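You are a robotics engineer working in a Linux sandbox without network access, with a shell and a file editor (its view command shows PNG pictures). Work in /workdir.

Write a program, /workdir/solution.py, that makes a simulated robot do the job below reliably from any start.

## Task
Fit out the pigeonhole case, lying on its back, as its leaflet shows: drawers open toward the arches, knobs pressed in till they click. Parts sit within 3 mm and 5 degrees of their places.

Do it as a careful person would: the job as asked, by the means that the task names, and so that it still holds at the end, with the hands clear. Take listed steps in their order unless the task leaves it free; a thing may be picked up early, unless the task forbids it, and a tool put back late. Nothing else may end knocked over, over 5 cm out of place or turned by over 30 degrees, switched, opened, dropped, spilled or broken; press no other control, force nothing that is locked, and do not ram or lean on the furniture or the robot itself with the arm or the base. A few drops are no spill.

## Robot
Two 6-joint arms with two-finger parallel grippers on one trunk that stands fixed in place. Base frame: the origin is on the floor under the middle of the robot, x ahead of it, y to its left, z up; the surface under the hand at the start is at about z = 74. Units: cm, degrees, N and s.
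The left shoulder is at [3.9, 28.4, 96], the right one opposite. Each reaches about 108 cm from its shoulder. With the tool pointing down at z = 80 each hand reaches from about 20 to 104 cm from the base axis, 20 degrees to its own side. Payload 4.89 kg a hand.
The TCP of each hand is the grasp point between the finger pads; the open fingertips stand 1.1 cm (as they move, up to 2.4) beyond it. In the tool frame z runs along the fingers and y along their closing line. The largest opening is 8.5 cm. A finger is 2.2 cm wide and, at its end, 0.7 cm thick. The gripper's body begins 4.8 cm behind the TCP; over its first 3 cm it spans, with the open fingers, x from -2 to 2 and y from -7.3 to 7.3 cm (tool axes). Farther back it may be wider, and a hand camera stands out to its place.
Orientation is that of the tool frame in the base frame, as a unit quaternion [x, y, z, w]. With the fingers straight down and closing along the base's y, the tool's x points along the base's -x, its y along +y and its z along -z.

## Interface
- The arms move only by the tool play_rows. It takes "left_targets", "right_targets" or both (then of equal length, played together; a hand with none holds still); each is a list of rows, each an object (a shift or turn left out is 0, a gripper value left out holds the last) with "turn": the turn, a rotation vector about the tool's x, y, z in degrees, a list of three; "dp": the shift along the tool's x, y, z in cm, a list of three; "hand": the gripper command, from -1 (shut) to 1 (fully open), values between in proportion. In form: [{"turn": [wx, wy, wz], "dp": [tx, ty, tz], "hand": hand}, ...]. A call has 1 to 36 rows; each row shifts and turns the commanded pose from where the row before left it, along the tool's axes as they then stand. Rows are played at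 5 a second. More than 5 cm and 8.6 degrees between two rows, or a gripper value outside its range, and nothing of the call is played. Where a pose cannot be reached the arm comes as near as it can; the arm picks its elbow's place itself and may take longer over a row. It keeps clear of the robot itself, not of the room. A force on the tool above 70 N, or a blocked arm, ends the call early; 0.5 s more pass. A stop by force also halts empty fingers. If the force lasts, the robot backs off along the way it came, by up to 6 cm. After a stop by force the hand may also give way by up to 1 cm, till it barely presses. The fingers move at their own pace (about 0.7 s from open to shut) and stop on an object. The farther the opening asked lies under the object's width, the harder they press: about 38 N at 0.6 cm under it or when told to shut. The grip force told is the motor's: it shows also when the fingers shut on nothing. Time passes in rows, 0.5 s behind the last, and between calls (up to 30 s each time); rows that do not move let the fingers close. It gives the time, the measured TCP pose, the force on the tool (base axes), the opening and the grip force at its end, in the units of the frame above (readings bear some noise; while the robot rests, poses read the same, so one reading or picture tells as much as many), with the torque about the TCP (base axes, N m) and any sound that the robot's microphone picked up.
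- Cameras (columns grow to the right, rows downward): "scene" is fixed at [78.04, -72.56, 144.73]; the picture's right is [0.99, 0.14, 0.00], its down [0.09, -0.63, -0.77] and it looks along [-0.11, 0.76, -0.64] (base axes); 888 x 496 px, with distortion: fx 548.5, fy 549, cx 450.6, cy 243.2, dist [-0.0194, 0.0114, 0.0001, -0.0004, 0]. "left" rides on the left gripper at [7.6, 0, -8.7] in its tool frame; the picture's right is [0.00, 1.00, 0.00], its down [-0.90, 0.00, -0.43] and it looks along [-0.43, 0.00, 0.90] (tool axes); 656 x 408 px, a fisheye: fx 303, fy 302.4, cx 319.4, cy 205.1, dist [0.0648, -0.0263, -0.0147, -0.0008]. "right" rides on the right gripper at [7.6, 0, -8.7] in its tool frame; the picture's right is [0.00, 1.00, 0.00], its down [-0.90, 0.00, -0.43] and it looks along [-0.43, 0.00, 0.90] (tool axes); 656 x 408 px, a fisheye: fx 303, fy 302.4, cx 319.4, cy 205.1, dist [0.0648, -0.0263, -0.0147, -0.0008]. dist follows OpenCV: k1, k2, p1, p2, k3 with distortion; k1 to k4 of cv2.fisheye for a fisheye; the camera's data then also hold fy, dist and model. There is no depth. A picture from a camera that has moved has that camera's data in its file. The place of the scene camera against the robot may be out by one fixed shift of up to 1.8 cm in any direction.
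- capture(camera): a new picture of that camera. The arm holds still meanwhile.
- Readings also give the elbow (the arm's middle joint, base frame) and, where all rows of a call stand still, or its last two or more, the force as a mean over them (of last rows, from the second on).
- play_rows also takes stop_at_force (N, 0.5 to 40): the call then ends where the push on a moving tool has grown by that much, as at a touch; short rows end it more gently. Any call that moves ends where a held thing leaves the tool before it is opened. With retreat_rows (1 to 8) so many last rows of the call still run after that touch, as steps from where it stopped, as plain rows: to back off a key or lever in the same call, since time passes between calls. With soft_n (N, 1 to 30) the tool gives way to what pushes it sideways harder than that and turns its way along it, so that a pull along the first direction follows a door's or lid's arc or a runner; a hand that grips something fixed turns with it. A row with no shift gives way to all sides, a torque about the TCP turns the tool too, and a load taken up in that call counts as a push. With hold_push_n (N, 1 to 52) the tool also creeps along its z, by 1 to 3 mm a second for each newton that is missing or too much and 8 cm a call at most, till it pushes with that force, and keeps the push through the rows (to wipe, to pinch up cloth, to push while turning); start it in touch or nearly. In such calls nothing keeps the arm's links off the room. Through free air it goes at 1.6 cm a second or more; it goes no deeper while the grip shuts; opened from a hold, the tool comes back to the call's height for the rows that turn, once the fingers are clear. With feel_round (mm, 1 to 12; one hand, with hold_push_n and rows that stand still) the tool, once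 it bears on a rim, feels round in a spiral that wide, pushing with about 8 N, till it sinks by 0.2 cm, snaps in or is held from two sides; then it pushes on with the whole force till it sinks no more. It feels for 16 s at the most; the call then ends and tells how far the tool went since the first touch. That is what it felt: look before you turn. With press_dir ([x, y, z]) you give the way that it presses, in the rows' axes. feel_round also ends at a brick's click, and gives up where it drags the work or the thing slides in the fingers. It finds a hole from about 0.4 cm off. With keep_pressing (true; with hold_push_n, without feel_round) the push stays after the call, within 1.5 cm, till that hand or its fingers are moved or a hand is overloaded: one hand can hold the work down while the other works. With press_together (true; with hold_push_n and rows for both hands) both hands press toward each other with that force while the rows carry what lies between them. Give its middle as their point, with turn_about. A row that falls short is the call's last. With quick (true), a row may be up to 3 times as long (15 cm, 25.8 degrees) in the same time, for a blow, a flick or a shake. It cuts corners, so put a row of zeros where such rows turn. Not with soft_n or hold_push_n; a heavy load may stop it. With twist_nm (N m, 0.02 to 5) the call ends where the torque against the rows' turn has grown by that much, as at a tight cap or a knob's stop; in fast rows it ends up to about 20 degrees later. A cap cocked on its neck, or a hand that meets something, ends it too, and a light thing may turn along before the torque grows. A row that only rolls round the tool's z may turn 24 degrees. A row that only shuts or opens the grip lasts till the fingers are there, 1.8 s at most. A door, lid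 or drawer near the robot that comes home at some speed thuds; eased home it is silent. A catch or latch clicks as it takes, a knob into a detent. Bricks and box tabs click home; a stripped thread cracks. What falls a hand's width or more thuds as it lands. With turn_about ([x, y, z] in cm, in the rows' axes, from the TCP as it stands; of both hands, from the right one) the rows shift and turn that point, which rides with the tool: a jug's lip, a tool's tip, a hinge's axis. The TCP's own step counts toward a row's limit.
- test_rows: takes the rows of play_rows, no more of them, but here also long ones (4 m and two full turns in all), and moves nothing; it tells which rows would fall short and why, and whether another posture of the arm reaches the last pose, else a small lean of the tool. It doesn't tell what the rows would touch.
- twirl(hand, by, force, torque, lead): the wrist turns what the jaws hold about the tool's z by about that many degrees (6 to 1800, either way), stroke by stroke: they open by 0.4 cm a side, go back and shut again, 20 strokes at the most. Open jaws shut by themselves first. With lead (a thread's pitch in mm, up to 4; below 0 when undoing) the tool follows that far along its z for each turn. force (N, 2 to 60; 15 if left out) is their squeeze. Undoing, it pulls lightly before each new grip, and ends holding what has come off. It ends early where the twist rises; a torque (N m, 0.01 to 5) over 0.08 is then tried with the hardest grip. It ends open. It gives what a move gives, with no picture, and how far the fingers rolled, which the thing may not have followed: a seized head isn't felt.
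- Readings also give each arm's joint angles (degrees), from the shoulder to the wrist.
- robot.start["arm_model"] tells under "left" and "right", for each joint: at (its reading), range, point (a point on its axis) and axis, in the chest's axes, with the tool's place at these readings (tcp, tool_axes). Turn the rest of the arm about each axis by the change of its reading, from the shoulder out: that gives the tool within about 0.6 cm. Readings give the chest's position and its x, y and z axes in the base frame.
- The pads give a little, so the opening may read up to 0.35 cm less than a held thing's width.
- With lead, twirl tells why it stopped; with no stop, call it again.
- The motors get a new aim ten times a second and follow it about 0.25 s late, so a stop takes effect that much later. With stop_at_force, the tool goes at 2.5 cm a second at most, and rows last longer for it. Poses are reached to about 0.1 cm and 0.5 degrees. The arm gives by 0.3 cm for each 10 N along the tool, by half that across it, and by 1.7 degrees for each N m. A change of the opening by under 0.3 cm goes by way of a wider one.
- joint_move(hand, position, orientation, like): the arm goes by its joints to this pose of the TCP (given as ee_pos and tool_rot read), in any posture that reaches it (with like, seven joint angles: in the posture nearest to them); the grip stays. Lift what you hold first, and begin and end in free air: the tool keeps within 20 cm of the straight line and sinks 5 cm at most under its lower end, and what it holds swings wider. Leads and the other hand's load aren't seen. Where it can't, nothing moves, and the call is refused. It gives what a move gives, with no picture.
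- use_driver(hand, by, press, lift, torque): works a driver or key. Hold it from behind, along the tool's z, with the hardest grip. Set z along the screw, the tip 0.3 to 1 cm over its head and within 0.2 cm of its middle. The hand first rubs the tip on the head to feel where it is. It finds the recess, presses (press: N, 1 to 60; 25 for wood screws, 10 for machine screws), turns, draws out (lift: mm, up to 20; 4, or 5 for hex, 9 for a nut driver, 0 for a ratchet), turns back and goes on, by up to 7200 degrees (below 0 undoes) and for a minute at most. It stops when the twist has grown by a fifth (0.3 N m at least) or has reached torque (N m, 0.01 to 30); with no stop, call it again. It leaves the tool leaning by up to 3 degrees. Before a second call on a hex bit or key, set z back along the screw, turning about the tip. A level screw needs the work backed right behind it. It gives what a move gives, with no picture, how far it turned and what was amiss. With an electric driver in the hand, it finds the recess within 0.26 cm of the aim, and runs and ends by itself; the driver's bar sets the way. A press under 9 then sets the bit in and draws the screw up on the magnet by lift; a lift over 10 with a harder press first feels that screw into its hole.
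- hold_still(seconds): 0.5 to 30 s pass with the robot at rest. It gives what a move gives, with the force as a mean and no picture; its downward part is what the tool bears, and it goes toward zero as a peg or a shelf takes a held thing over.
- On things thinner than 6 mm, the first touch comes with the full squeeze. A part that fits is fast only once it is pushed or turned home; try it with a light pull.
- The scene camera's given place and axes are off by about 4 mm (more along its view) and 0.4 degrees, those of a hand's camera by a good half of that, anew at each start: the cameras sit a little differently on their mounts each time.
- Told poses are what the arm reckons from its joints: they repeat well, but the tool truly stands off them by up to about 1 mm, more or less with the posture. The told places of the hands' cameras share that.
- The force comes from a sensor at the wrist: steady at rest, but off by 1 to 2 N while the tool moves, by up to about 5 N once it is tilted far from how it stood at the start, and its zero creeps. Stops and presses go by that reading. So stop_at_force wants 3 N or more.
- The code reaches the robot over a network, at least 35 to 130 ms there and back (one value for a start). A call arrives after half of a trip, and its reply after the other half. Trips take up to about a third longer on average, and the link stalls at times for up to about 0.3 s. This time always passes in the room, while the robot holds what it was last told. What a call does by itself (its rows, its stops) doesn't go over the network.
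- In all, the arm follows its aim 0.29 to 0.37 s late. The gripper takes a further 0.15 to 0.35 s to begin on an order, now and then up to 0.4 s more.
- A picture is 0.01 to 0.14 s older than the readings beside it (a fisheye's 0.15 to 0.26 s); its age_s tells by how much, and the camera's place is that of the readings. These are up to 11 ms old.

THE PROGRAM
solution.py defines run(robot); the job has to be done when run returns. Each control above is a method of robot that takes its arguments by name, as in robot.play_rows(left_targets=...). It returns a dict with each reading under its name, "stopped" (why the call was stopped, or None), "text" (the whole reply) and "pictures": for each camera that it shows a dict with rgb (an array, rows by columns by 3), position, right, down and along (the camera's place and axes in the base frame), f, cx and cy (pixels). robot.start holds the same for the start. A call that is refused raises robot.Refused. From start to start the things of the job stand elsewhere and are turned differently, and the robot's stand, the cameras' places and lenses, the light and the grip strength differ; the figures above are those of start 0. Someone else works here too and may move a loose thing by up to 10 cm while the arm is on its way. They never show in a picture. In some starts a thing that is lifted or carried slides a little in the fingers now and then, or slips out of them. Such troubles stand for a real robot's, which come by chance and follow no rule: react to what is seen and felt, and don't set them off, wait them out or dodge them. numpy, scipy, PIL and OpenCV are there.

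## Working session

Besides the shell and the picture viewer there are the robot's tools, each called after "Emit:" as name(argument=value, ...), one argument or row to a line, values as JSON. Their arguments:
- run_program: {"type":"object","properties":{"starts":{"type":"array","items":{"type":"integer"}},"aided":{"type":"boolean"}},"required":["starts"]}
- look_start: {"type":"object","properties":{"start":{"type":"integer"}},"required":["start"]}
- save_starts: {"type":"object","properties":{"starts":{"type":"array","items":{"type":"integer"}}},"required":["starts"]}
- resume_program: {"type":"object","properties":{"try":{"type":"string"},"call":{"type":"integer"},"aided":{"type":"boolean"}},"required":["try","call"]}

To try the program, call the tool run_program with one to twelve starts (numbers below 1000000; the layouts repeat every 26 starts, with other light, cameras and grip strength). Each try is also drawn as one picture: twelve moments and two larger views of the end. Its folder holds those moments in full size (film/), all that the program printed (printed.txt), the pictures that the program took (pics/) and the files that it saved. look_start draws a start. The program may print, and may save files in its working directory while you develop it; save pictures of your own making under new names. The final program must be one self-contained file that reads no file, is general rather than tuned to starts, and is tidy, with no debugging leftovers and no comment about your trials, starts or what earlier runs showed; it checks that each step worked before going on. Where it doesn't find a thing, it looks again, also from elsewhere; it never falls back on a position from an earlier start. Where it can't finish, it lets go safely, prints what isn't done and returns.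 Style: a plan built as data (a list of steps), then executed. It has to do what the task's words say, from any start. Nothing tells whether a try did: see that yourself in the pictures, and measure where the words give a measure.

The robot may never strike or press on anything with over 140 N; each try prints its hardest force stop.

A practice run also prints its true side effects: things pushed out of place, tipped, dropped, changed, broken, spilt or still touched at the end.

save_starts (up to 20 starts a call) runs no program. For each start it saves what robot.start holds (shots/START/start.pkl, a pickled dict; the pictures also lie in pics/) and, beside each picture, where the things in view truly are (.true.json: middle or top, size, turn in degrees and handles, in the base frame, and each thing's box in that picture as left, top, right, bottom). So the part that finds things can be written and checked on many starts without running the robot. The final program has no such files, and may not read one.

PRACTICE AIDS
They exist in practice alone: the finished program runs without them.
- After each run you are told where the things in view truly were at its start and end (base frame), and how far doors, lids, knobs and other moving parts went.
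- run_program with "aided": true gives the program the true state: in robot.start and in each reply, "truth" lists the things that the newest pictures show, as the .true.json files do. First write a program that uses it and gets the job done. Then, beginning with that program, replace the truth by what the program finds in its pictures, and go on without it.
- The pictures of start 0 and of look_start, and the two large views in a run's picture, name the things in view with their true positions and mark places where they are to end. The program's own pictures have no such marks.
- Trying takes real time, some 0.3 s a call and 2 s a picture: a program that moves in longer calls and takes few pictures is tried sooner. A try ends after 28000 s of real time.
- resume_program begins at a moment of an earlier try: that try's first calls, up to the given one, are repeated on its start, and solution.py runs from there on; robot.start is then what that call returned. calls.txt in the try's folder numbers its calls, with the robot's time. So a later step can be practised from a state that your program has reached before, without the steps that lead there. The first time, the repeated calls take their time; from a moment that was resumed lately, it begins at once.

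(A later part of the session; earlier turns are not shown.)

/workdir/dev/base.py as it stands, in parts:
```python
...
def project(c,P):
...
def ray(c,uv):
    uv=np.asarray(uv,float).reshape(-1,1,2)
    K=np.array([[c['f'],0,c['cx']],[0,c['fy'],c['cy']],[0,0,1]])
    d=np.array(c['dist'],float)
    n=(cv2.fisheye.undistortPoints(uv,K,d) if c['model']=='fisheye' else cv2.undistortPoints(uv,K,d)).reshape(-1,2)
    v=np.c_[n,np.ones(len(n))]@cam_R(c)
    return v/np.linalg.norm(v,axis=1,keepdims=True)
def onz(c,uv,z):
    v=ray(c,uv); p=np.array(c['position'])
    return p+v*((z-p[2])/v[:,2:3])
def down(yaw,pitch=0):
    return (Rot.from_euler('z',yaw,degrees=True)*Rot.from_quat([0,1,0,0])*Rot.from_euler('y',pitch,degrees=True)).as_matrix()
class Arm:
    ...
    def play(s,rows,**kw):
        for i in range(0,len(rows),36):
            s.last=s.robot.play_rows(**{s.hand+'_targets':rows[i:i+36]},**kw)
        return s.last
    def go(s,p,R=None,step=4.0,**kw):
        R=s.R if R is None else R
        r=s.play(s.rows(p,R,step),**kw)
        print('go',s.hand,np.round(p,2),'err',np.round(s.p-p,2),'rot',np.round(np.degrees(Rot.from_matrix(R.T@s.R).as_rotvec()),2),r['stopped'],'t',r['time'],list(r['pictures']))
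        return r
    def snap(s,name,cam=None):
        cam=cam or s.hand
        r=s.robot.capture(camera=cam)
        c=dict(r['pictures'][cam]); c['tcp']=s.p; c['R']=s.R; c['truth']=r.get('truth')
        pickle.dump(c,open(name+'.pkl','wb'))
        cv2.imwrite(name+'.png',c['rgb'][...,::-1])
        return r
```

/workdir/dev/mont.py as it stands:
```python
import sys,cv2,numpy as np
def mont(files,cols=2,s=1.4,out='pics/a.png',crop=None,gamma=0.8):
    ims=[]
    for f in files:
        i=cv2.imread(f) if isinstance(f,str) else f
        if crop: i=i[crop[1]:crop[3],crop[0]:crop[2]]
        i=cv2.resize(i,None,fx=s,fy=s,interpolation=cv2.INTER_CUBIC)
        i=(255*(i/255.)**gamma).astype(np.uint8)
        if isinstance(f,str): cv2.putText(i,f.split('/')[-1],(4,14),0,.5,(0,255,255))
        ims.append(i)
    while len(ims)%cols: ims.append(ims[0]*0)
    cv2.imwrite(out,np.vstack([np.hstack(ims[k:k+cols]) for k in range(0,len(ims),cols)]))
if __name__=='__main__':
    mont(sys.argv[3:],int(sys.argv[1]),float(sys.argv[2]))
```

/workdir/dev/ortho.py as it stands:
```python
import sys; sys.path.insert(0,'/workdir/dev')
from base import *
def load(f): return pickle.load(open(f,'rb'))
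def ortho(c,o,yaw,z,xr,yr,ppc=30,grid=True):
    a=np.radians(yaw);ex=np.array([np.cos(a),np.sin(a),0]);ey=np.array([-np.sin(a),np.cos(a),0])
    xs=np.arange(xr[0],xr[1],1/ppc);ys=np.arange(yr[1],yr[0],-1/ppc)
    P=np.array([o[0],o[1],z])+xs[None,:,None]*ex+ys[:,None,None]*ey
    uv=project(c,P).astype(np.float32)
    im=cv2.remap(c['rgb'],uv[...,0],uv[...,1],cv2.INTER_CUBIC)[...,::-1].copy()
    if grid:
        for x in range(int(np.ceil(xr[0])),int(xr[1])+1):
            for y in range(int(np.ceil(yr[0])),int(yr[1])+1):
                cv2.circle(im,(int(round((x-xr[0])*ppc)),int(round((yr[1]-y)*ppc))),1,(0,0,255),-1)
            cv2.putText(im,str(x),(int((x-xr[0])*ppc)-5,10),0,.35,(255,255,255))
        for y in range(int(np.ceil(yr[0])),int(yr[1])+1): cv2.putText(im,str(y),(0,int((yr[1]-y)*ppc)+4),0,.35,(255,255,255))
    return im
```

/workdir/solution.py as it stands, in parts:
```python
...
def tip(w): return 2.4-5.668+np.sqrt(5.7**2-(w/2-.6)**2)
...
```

View /workdir/pics/a.png

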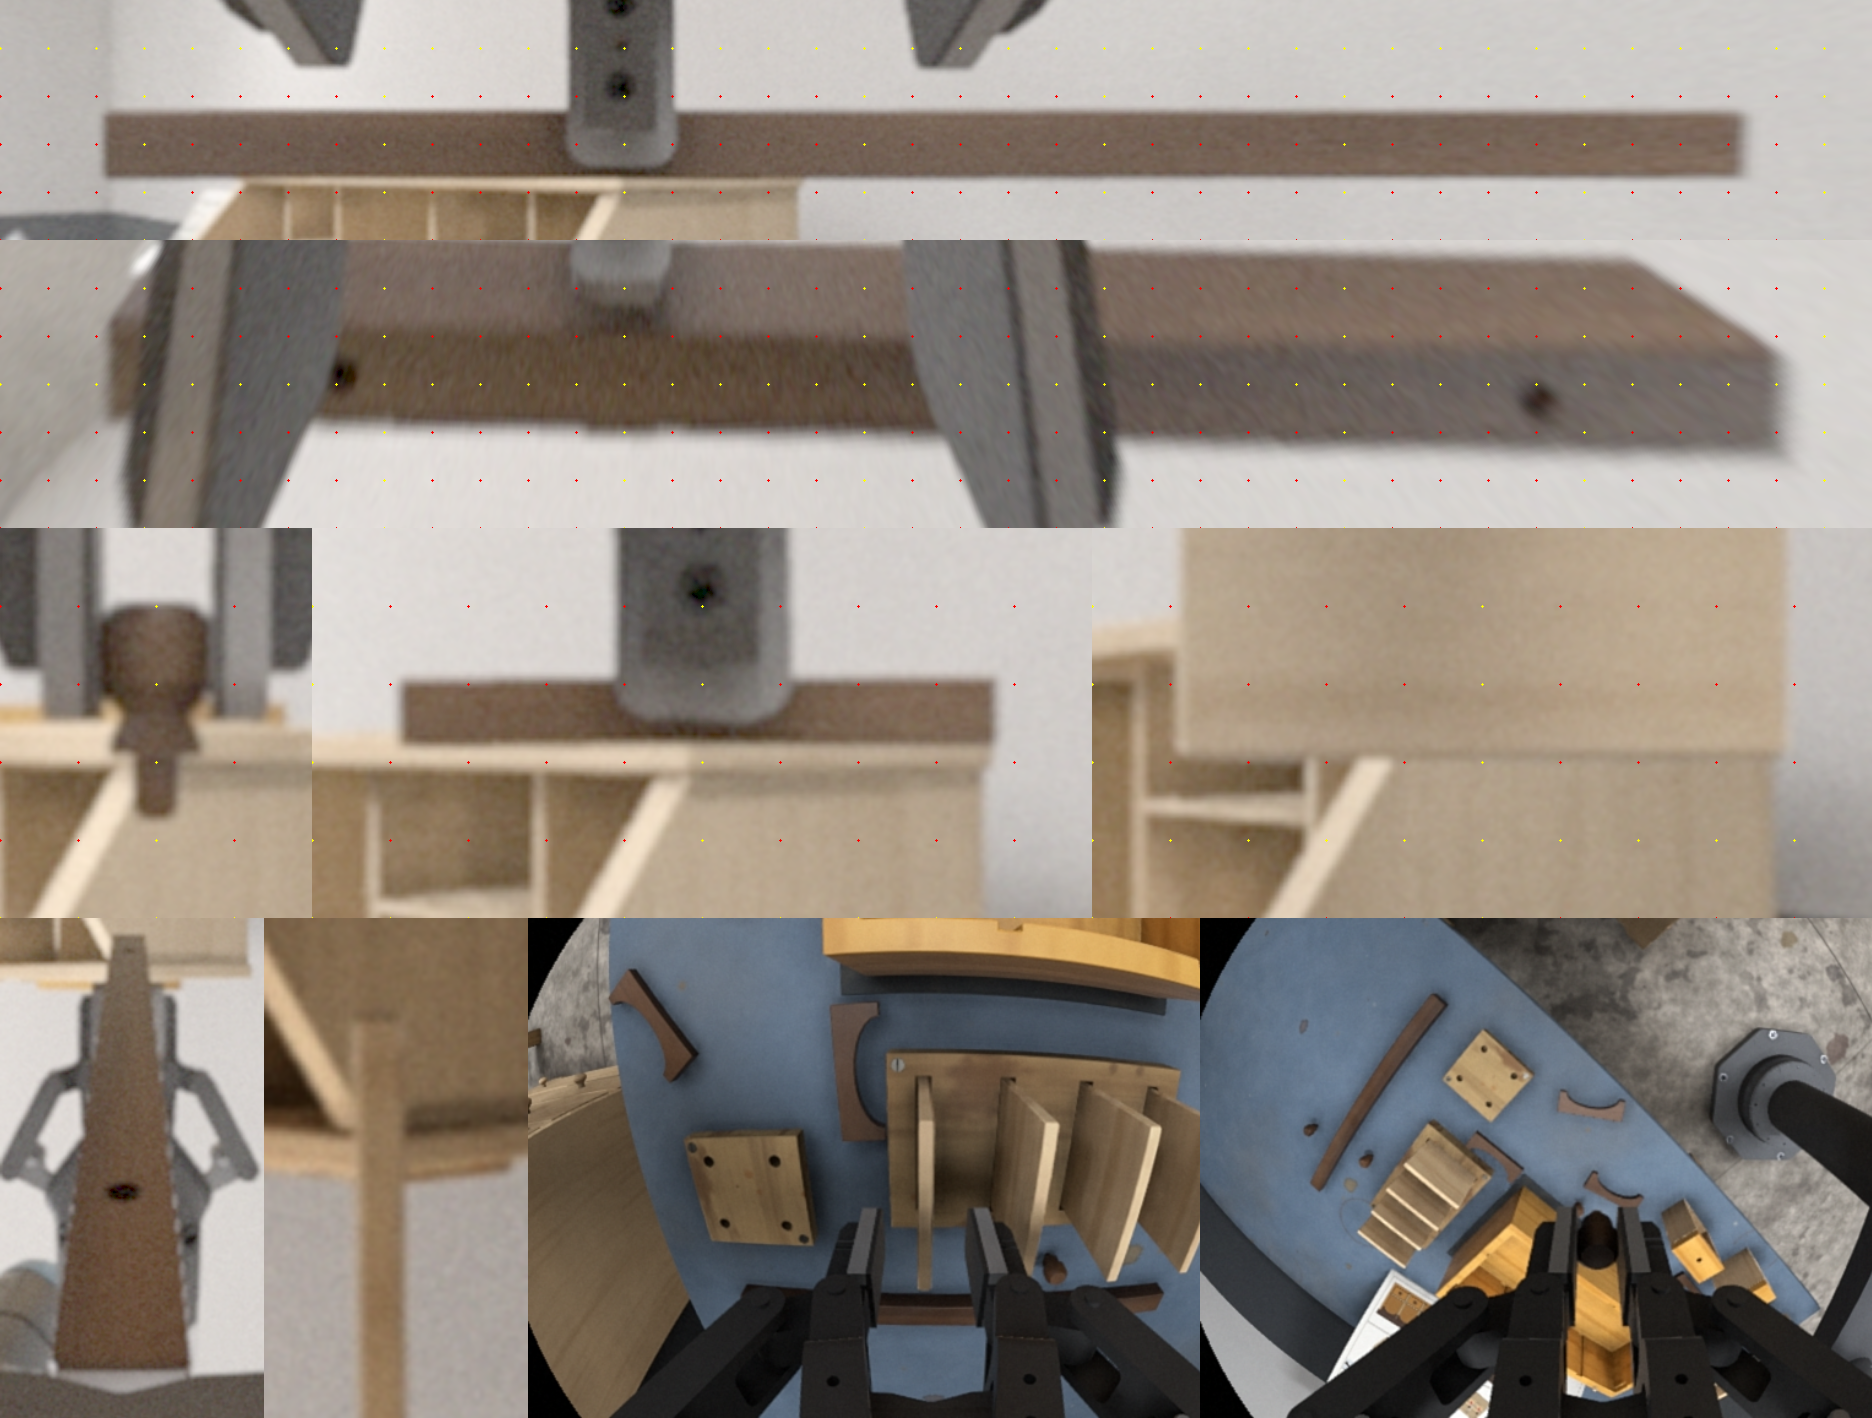

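```bash
cd /workdir; python3 - <<'E'
import sys; sys.path.insert(0,'/workdir/dev')
from ortho import *
d='runs/007_start0/'
ims=[ortho(load(f),(91.9,-16.7),44,75.3,(-22,28),(-4,4),24,grid=False) for f in ['runs/004_start0/knob.pkl',d+'knob_up.pkl',d+'slat_pre.pkl',d+'rail_pre.pkl']]
for i in ims:
    for x in range(-20,28,5): cv2.putText(i,str(x),((x+22)*24,12),0,.4,(0,255,255)); cv2.line(i,((x+22)*24,0),((x+22)*24,30),(0,0,255))
cv2.imwrite('pics/a.png',np.vstack(ims))
E
grep -n -i "cornice" runs/007_start0/*.txt | head -3 | cut -c1-200
```

```text
(no output)
```

View /workdir/pics/a.png

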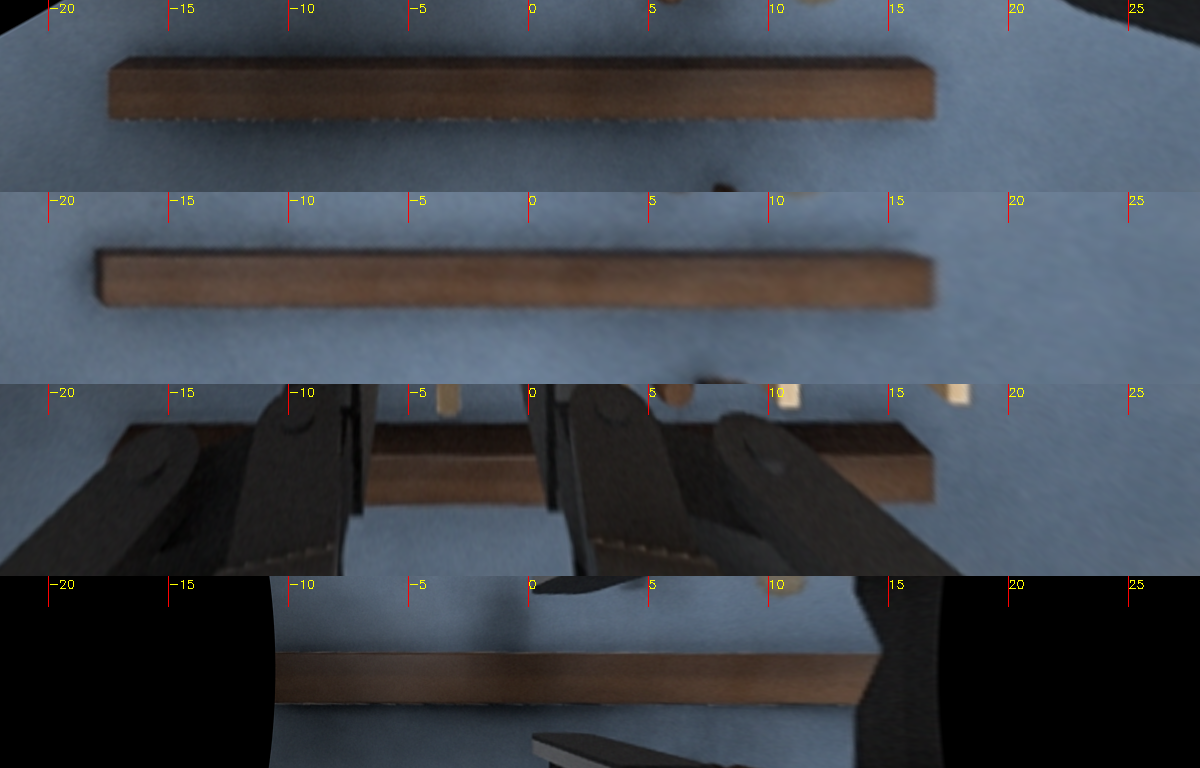

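```bash
cd /workdir; python3 - <<'E'
import sys; sys.path.insert(0,'/workdir/dev')
from ortho import *
d='runs/007_start0/'
def strip(c,o,yaw,z):
    im=ortho(c,o,yaw,z,(-18,18),(-1.6,1.6),40,grid=False).astype(np.float32)[...,2]
    im=cv2.GaussianBlur(im,(0,0),sigmaX=8,sigmaY=1.5)
    m=im[45:85].mean(0,keepdims=True)+1e-3
    return np.clip(128+(im/m-1)*900,0,255).astype(np.uint8)
ims=[strip(load(f),(91.9,-16.7),44,75.35) for f in ['runs/004_start0/knob.pkl','runs/005_start0/r0.pkl',d+'rail_pre.pkl',d+'rail_in.pkl']]
c=load(d+'rail_up.pkl');ims.append(strip(c,c['tcp'],0,c['tcp'][2]-1.35))
cv2.imwrite('pics/a.png',np.vstack(ims))
E
ls runs/007_start0/film
```

```text
00_0s.png
01_17s.png
02_34s.png
03_54s.png
04_72s.png
05_89s.png
06_101s.png
07_122s.png
08_149s.png
09_179s.png
10_211s.png
11_244s.png
```

View /workdir/pics/a.png

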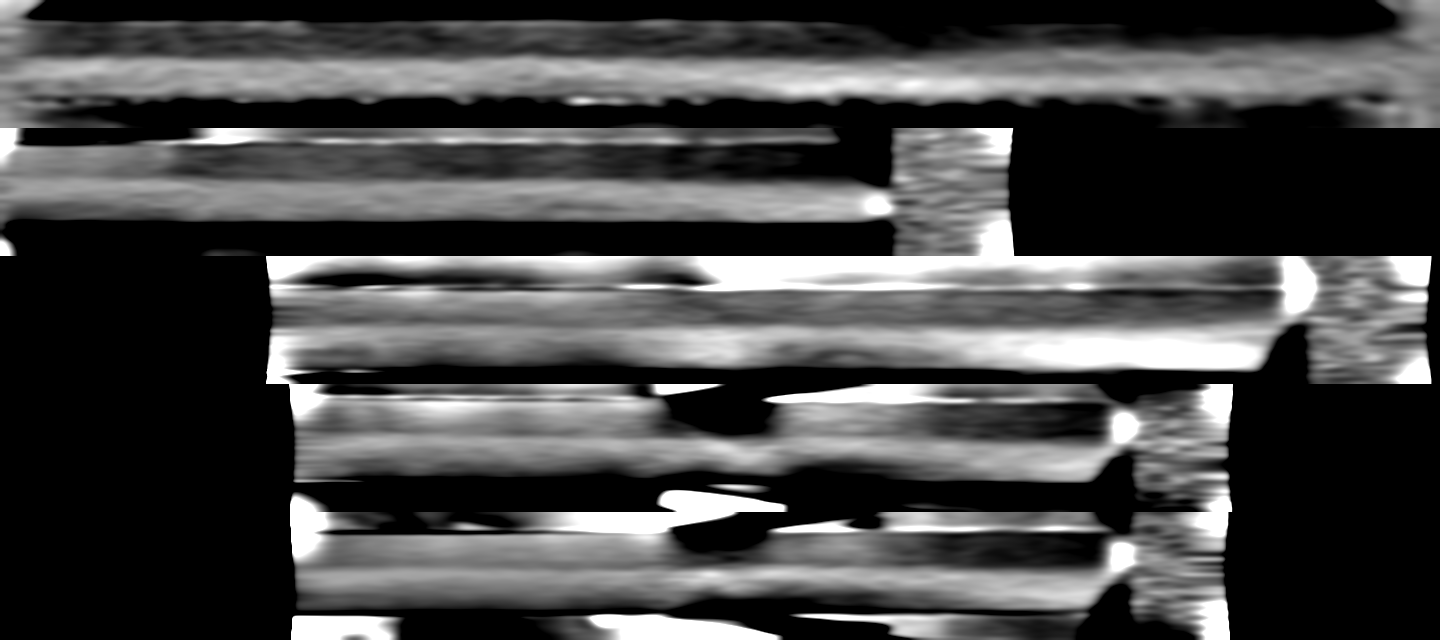

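```bash
cd /workdir; sed -n '120,134p' runs/007_start0/calls.txt; cat dev/base.py > solution.py; cat >> solution.py <<'E'
def run(robot):
    R=Arm(robot,'right')
    def look(n):
        r=R.snap(n,'scene'); print(n,r['right_wrist_torque'],r['right_ft_force'],[t for t in r['truth'] if 'corn' in t['name']])
    look('s0')
    R.play([{'hand':5/4.25-1}])
    R.go([91.9,-16.7,104],down(44)); look('s1')
    R.go([91.9,-16.7,79.21],down(44)); look('s2')
    R.go([91.9,-16.7,76.71],down(44),step=1); R.play([{'hand':-1}]);look('s3')
    R.go([91.9,-16.7,104],down(44),step=2); look('s4')
    R.go([62,-20,108],down(0)); look('s5')
E
```

```text
120 179.8 s play_rows
121 184.4 s play_rows
122 185.9 s play_rows
123 187.9 s play_rows
124 188.8 s play_rows
125 190.1 s play_rows
126 192.7 s play_rows
127 194.8 s play_rows
128 196.2 s hold_still
129 196.2 s capture
130 197.6 s play_rows
131 199.1 s play_rows
132 200.5 s hold_still
133 200.6 s capture
134 203.3 s play_rows
```

Emit:
resume_program(
  try="007_start0",
  call=124,
  aided=true,
)

```text
start 0: the program crashed; ended at 189 s after 1 calls; force stops 0; side effects: none; picture: runs/008_start0/film.png
truly, at the start (base frame, cm): pigeonhole case middle [64.9, 12.9, 79.2], turned -45.0 degrees; grooved divider middle [41.9, 37.0, 78.6], turned -45.0 degrees; grooved divider middle [45.3, 33.6, 78.6], turned -45.0 degrees; grooved divider middle [48.7, 30.2, 78.6], turned -45.0 degrees; shelf slat middle [79.7, -9.4, 78.6], turned -45.0 degrees; stamp drawer middle [28.6, 25.4, 78.2], turned -107.0 degrees; arched valance middle [46.8, 13.8, 74.4], turned 128.0 degrees; shelf slat middle [82.8, -6.3, 78.6], turned -45.0 degrees; stamp drawer middle [40.2, 9.5, 78.2], turned 38.0 degrees; arched valance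 middle [62.2, -15.7, 74.4], turned -10.0 degrees; shelf slat middle [85.9, -3.2, 78.6], turned -45.0 degrees; stamp drawer middle [33.9, 18.2, 78.2], turned -55.0 degrees; arched valance middle [59.2, -4.2, 74.4], turned -30.0 degrees; shelf slat middle [89.0, -0.1, 78.6], turned -45.0 degrees; stamp drawer middle [49.1, 1.0, 78.2], turned 127.0 degrees; arched valance middle [74.5, -9.1, 74.4], turned 137.0 degrees
truly, at the end (base frame, cm): pigeonhole case middle [64.9, 12.9, 79.2], turned -45.0 degrees; grooved divider middle [41.9, 37.0, 78.6], turned -45.0 degrees; grooved divider middle [45.3, 33.6, 78.6], turned -45.0 degrees; grooved divider middle [48.7, 30.2, 78.6], turned -45.0 degrees; shelf slat middle [79.7, -9.5, 78.6], turned -45.0 degrees; stamp drawer middle [28.6, 25.4, 78.2], turned -107.0 degrees; arched valance middle [46.8, 13.8, 74.4], turned 128.0 degrees; shelf slat middle [82.8, -6.3, 78.6], turned -45.0 degrees; stamp drawer middle [40.2, 9.5, 78.2], turned 38.0 degrees; arched valance middle [62.2, -15.6, 74.4], turned -9.0 degrees; shelf slat middle [85.9, -3.2, 78.6], turned -45.0 degrees; stamp drawer middle [33.9, 18.2, 78.2], turned -55.0 degrees; arched valance middle [59.2, -4.2, 74.4], turned -30.0 degrees; shelf slat middle [89.0, -0.1, 78.6], turned -45.0 degrees; stamp drawer middle [49.1, 1.0, 78.2], turned 127.0 degrees; arched valance middle [74.5, -9.1, 74.4], turned 137.0 degrees
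Traceback (most recent call last):
  File "solution.py", line 63, in run
    look('s0')
    ~~~~^^^^^^
  File "solution.py", line 62, in look
    r=R.snap(n,'scene'); print(n,r['right_wrist_torque'],r['right_ft_force'],[t for t in r['truth'] if 'corn' in t['name']])
                                 ~^^^^^^^^^^^^^^^^^^^^^^
KeyError: 'right_wrist_torque'
```

```bash
cd /workdir; sed -i "s/print(n,r\['right_wrist_torque'\],r\['right_ft_force'\],/print(n,list(r),R.last['right_wrist_torque'],R.last['right_ft_force'],/" solution.py
```

```text
(no output)
```

Emit:
resume_program(
  try="007_start0",
  call=124,
  aided=true,
)

```text
start 0: the program ran to its end; ended at 204 s after 13 calls; force stops 0; side effects: case cornice is still touched; picture: runs/009_start0/film.png
truly, at the start (base frame, cm): pigeonhole case middle [64.9, 12.9, 79.2], turned -45.0 degrees; grooved divider middle [41.9, 37.0, 78.6], turned -45.0 degrees; grooved divider middle [45.3, 33.6, 78.6], turned -45.0 degrees; grooved divider middle [48.7, 30.2, 78.6], turned -45.0 degrees; shelf slat middle [79.7, -9.4, 78.6], turned -45.0 degrees; stamp drawer middle [28.6, 25.4, 78.2], turned -107.0 degrees; arched valance middle [46.8, 13.8, 74.4], turned 128.0 degrees; shelf slat middle [82.8, -6.3, 78.6], turned -45.0 degrees; stamp drawer middle [40.2, 9.5, 78.2], turned 38.0 degrees; arched valance middle [62.2, -15.7, 74.4], turned -10.0 degrees; shelf slat middle [85.9, -3.2, 78.6], turned -45.0 degrees; stamp drawer middle [33.9, 18.2, 78.2], turned -55.0 degrees; arched valance middle [59.2, -4.2, 74.4], turned -30.0 degrees; shelf slat middle [89.0, -0.1, 78.6], turned -45.0 degrees; stamp drawer middle [49.1, 1.0, 78.2], turned 127.0 degrees; arched valance middle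 [74.5, -9.1, 74.4], turned 137.0 degrees
truly, at the end (base frame, cm): pigeonhole case middle [64.9, 12.9, 79.2], turned -45.0 degrees; grooved divider middle [41.9, 37.0, 78.6], turned -45.0 degrees; grooved divider middle [45.3, 33.6, 78.6], turned -45.0 degrees; grooved divider middle [48.7, 30.2, 78.6], turned -45.0 degrees; shelf slat middle [79.7, -9.5, 78.6], turned -45.0 degrees; stamp drawer middle [28.6, 25.4, 78.2], turned -107.0 degrees; arched valance middle [46.8, 13.8, 74.4], turned 128.0 degrees; shelf slat middle [82.8, -6.3, 78.6], turned -45.0 degrees; stamp drawer middle [40.2, 9.5, 78.2], turned 38.0 degrees; arched valance middle [62.2, -15.6, 74.4], turned -9.0 degrees; shelf slat middle [85.9, -3.2, 78.6], turned -45.0 degrees; stamp drawer middle [33.9, 18.2, 78.2], turned -55.0 degrees; arched valance middle [59.2, -4.2, 74.4], turned -30.0 degrees; shelf slat middle [89.0, -0.1, 78.6], turned -45.0 degrees; stamp drawer middle [49.1, 1.0, 78.2], turned 127.0 degrees; arched valance middle [74.5, -9.1, 74.4], turned 137.0 degrees
s0 ['stopped', 'text', 'taken', 'truth', 'pictures'] [-0.1, -0.04, -0.01] [-0.3, 0.6, -0.1] []
go right [ 91.9 -16.7 104. ] err [-4.15  2.4  -0.01] rot [ 0.39 -0.34 29.64] None t 192.8 []
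s1 ['stopped', 'text', 'taken', 'truth', 'pictures'] [-0.14, -0.09, 0.02] [-0.6, 0.8, 0.8] []
go right [ 91.9  -16.7   79.21] err [-0.14  0.1   0.02] rot [-0.34  0.23  0.31] None t 195.1 []
s2 ['stopped', 'text', 'taken', 'truth', 'pictures'] [-0.14, -0.07, -0.01] [-0.5, 0.8, 0.8] []
go right [ 91.9  -16.7   76.71] err [ 0.01 -0.04 -0.02] rot [-0.02 -0.26 -0.05] None t 196.5 []
s3 ['stopped', 'text', 'taken', 'truth', 'pictures'] [0.01, -0.16, 0.01] [-0.6, 0.3, 0.2] []
go right [ 91.9 -16.7 104. ] err [-0.12 -0.05 -8.79] rot [ 0.13 -0.32 -0.05] None t 200.9 []
s4 ['stopped', 'text', 'taken', 'truth', 'pictures'] [-0.15, -0.04, 0.0] [-0.5, 0.6, -0.7] []
go right [ 62 -20 108] err [-0.04 -0.02 -0.06] rot [ 0.11 -0.23  0.  ] None t 203.7 []
s5 ['stopped', 'text', 'taken', 'truth', 'pictures'] [-0.11, 0.0, 0.0] [-0.3, 0.8, -0.6] []
```

```bash
cd /workdir; python3 - <<'E'
import sys; sys.path.insert(0,'/workdir/dev')
from ortho import *
from mont import mont
d='runs/009_start0/'
mont([d+f's{i}.png' for i in range(6)],3,1.1,crop=(300,0,888,450))
E
```

```text
(no output)
```

View /workdir/pics/a.png

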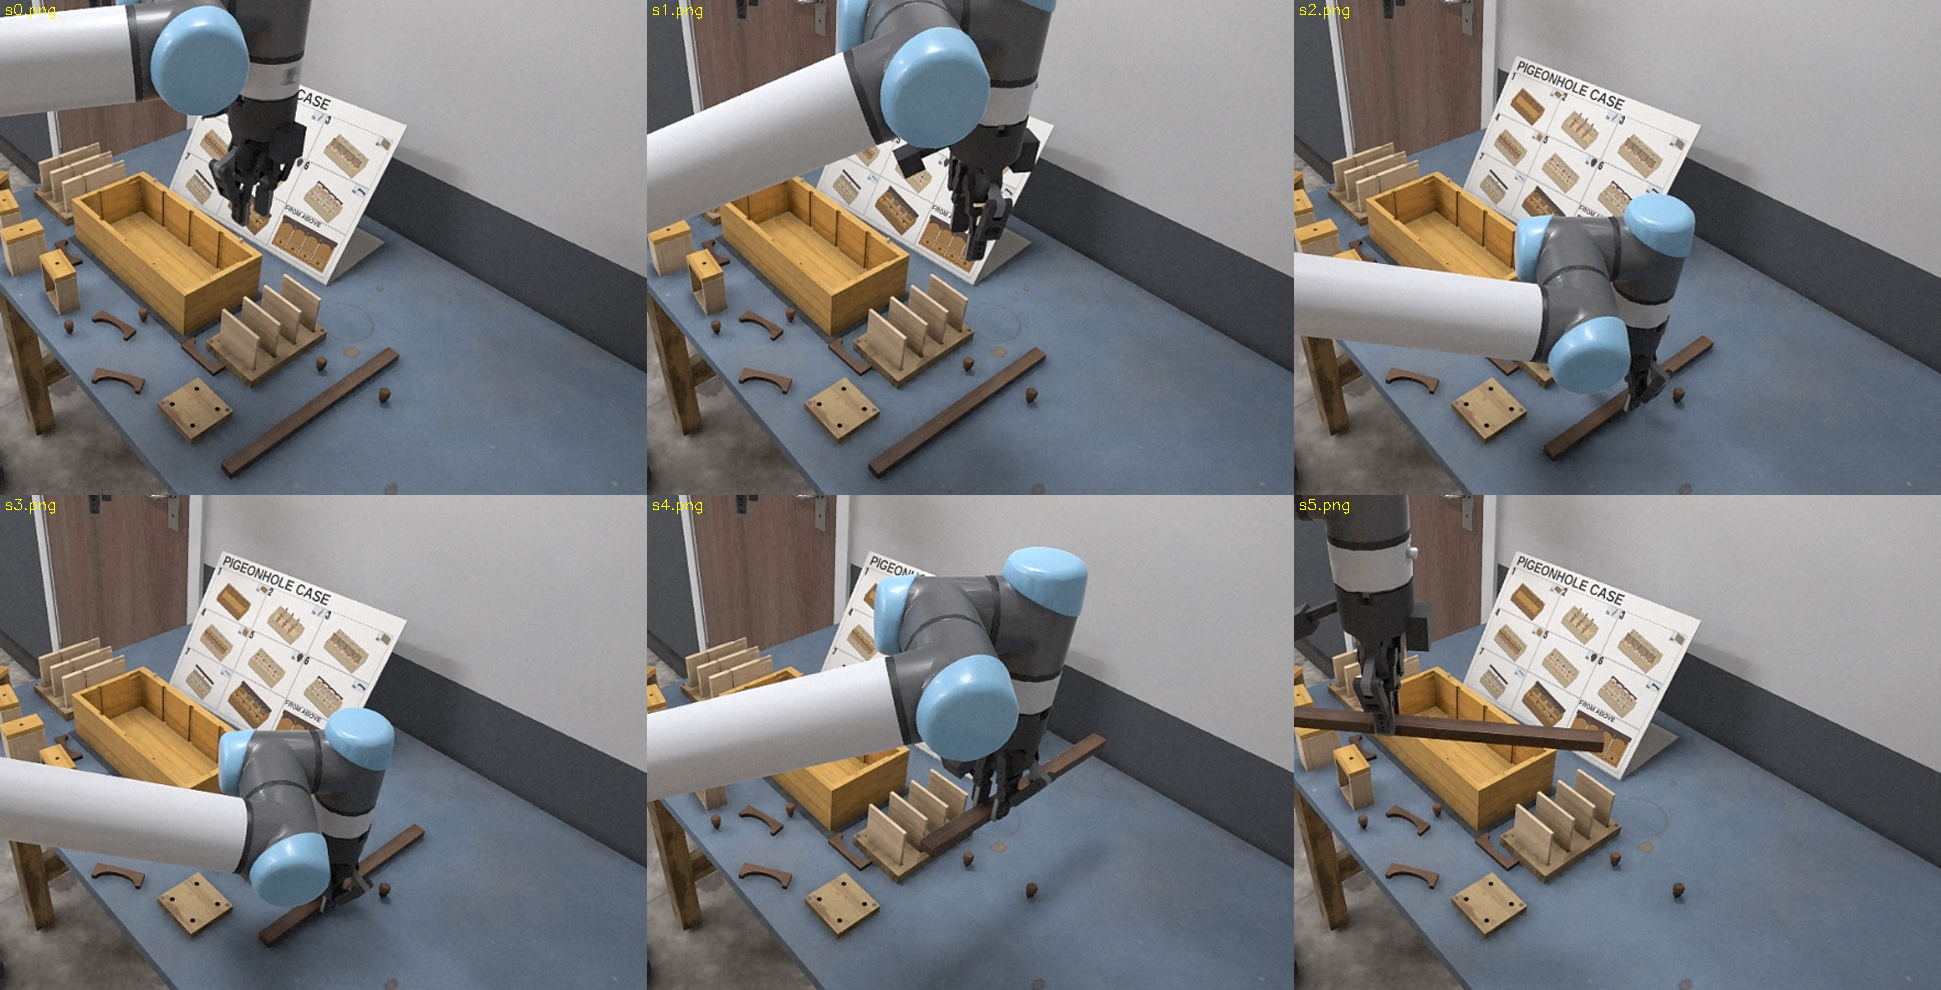

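```bash
cd /workdir
python3 - <<'E'
import sys,json; sys.path.insert(0,'/workdir/dev')
from ortho import *
np.set_printoptions(precision=2,suppress=True,linewidth=200)
rows=[]
for i in range(26):
    d=pickle.load(open(f'shots/{i}/start.pkl','rb'))
    for h in ['left','right']:
        c=d['pictures'][h];im=cv2.GaussianBlur(c['rgb'].astype(np.float32),(0,0),1)+2
        L=np.log(im);u=L[...,0]-L[...,2];v=L[...,1]-(L[...,0]+L[...,2])/2;y=L.mean(2)
        m=(u<np.percentile(u[y>3.6],8)+.15)&(y>3.6)
        t=np.array([np.median(a[m]) for a in (u,v,y)])
        out={}
        for th in json.load(open(f'shots/{i}/pics/000_{h}.true.json'))['things']:
            a=np.radians(th['yaw']);ey=np.array([-np.sin(a),np.cos(a),0]);P=np.array(th['centre']);P[2]=th['foot_top_z'][1]
            n=th['name'].split()[-1]
            if n=='case':P[2]=83.3;P=P+7.7*ey
            if n=='valance':P=P+.6*ey
            if n=='drawer':P=P+1.1*ey
            x,r=project(c,P).round().astype(int)
            if 90<x<570 and 5<r<230: out.setdefault(n,[]).append(np.array([u[r,x],v[r,x],y[r,x]])-t)
        rows.append((t,out))
T=np.array([r[0] for r in rows]);print('table',np.percentile(T,[0,10,50,90,100],axis=0).T)
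for n in ['case','drawer','divider','slat','valance']:
    A=np.array([x for r in rows for x in r[1].get(n,[])]);print(n,len(A));print(np.percentile(A,[3,10,50,90,97],axis=0).T)
# desk corner
s=pickle.load(open('shots/0/start.pkl','rb'))['pictures']['right'];k=load('runs/005_start0/k0.pkl');w=load('runs/005_start0/w0.pkl')
def tri(obs):
    A=np.zeros((3,3));b=np.zeros(3)
    for c,uv in obs:
        v=ray(c,uv)[0];M=np.eye(3)-np.outer(v,v);A+=M;b+=M@c['position']
    return np.linalg.solve(A,b)
print('desk foot',onz(s,[252,52],0),onz(k,[195,113],0),onz(w,[155,104],0), 'table corners',onz(pickle.load(open('shots/0/start.pkl','rb'))['pictures']['scene'],[[252,198],[497,495],[470,118],[887,340]],74))
E
```

```text
table [[-0.4  -0.34 -0.25 -0.15 -0.1 ]
 [-0.04 -0.01  0.    0.02  0.03]
 [ 4.34  4.56  4.71  4.93  5.  ]]
case 13
[[0.72 0.77 1.1  1.17 1.2 ]
 [0.09 0.14 0.18 0.19 0.2 ]
 [0.3  0.37 0.41 0.49 0.52]]
drawer 75
[[0.73 0.86 1.1  1.25 1.29]
 [0.13 0.15 0.18 0.21 0.22]
 [0.2  0.24 0.36 0.45 0.5 ]]
divider 61
[[0.31 0.37 0.6  0.64 0.65]
 [0.02 0.03 0.04 0.05 0.08]
 [0.07 0.24 0.51 0.67 0.74]]
slat 12
[[ 0.51  0.52  0.58  0.77  0.88]
 [ 0.04  0.04  0.05  0.06  0.06]
 [-0.46 -0.22  0.4   0.5   0.51]]
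valance 128
[[ 0.22  0.38  0.63  0.76  1.07]
 [-0.05 -0.05 -0.04 -0.03  0.17]
 [-0.64 -0.5  -0.29 -0.06  0.27]]
desk foot [[ 44.66 -46.03   0.  ]] [[ 46.89 -44.48   0.  ]] [[ 45.51 -45.21   0.  ]] table corners [[ 19.95  21.21  74.  ]
 [ 79.36 -38.26  74.  ]
 [ 64.09  66.35  74.  ]
 [142.23  -3.3   74.  ]]
```

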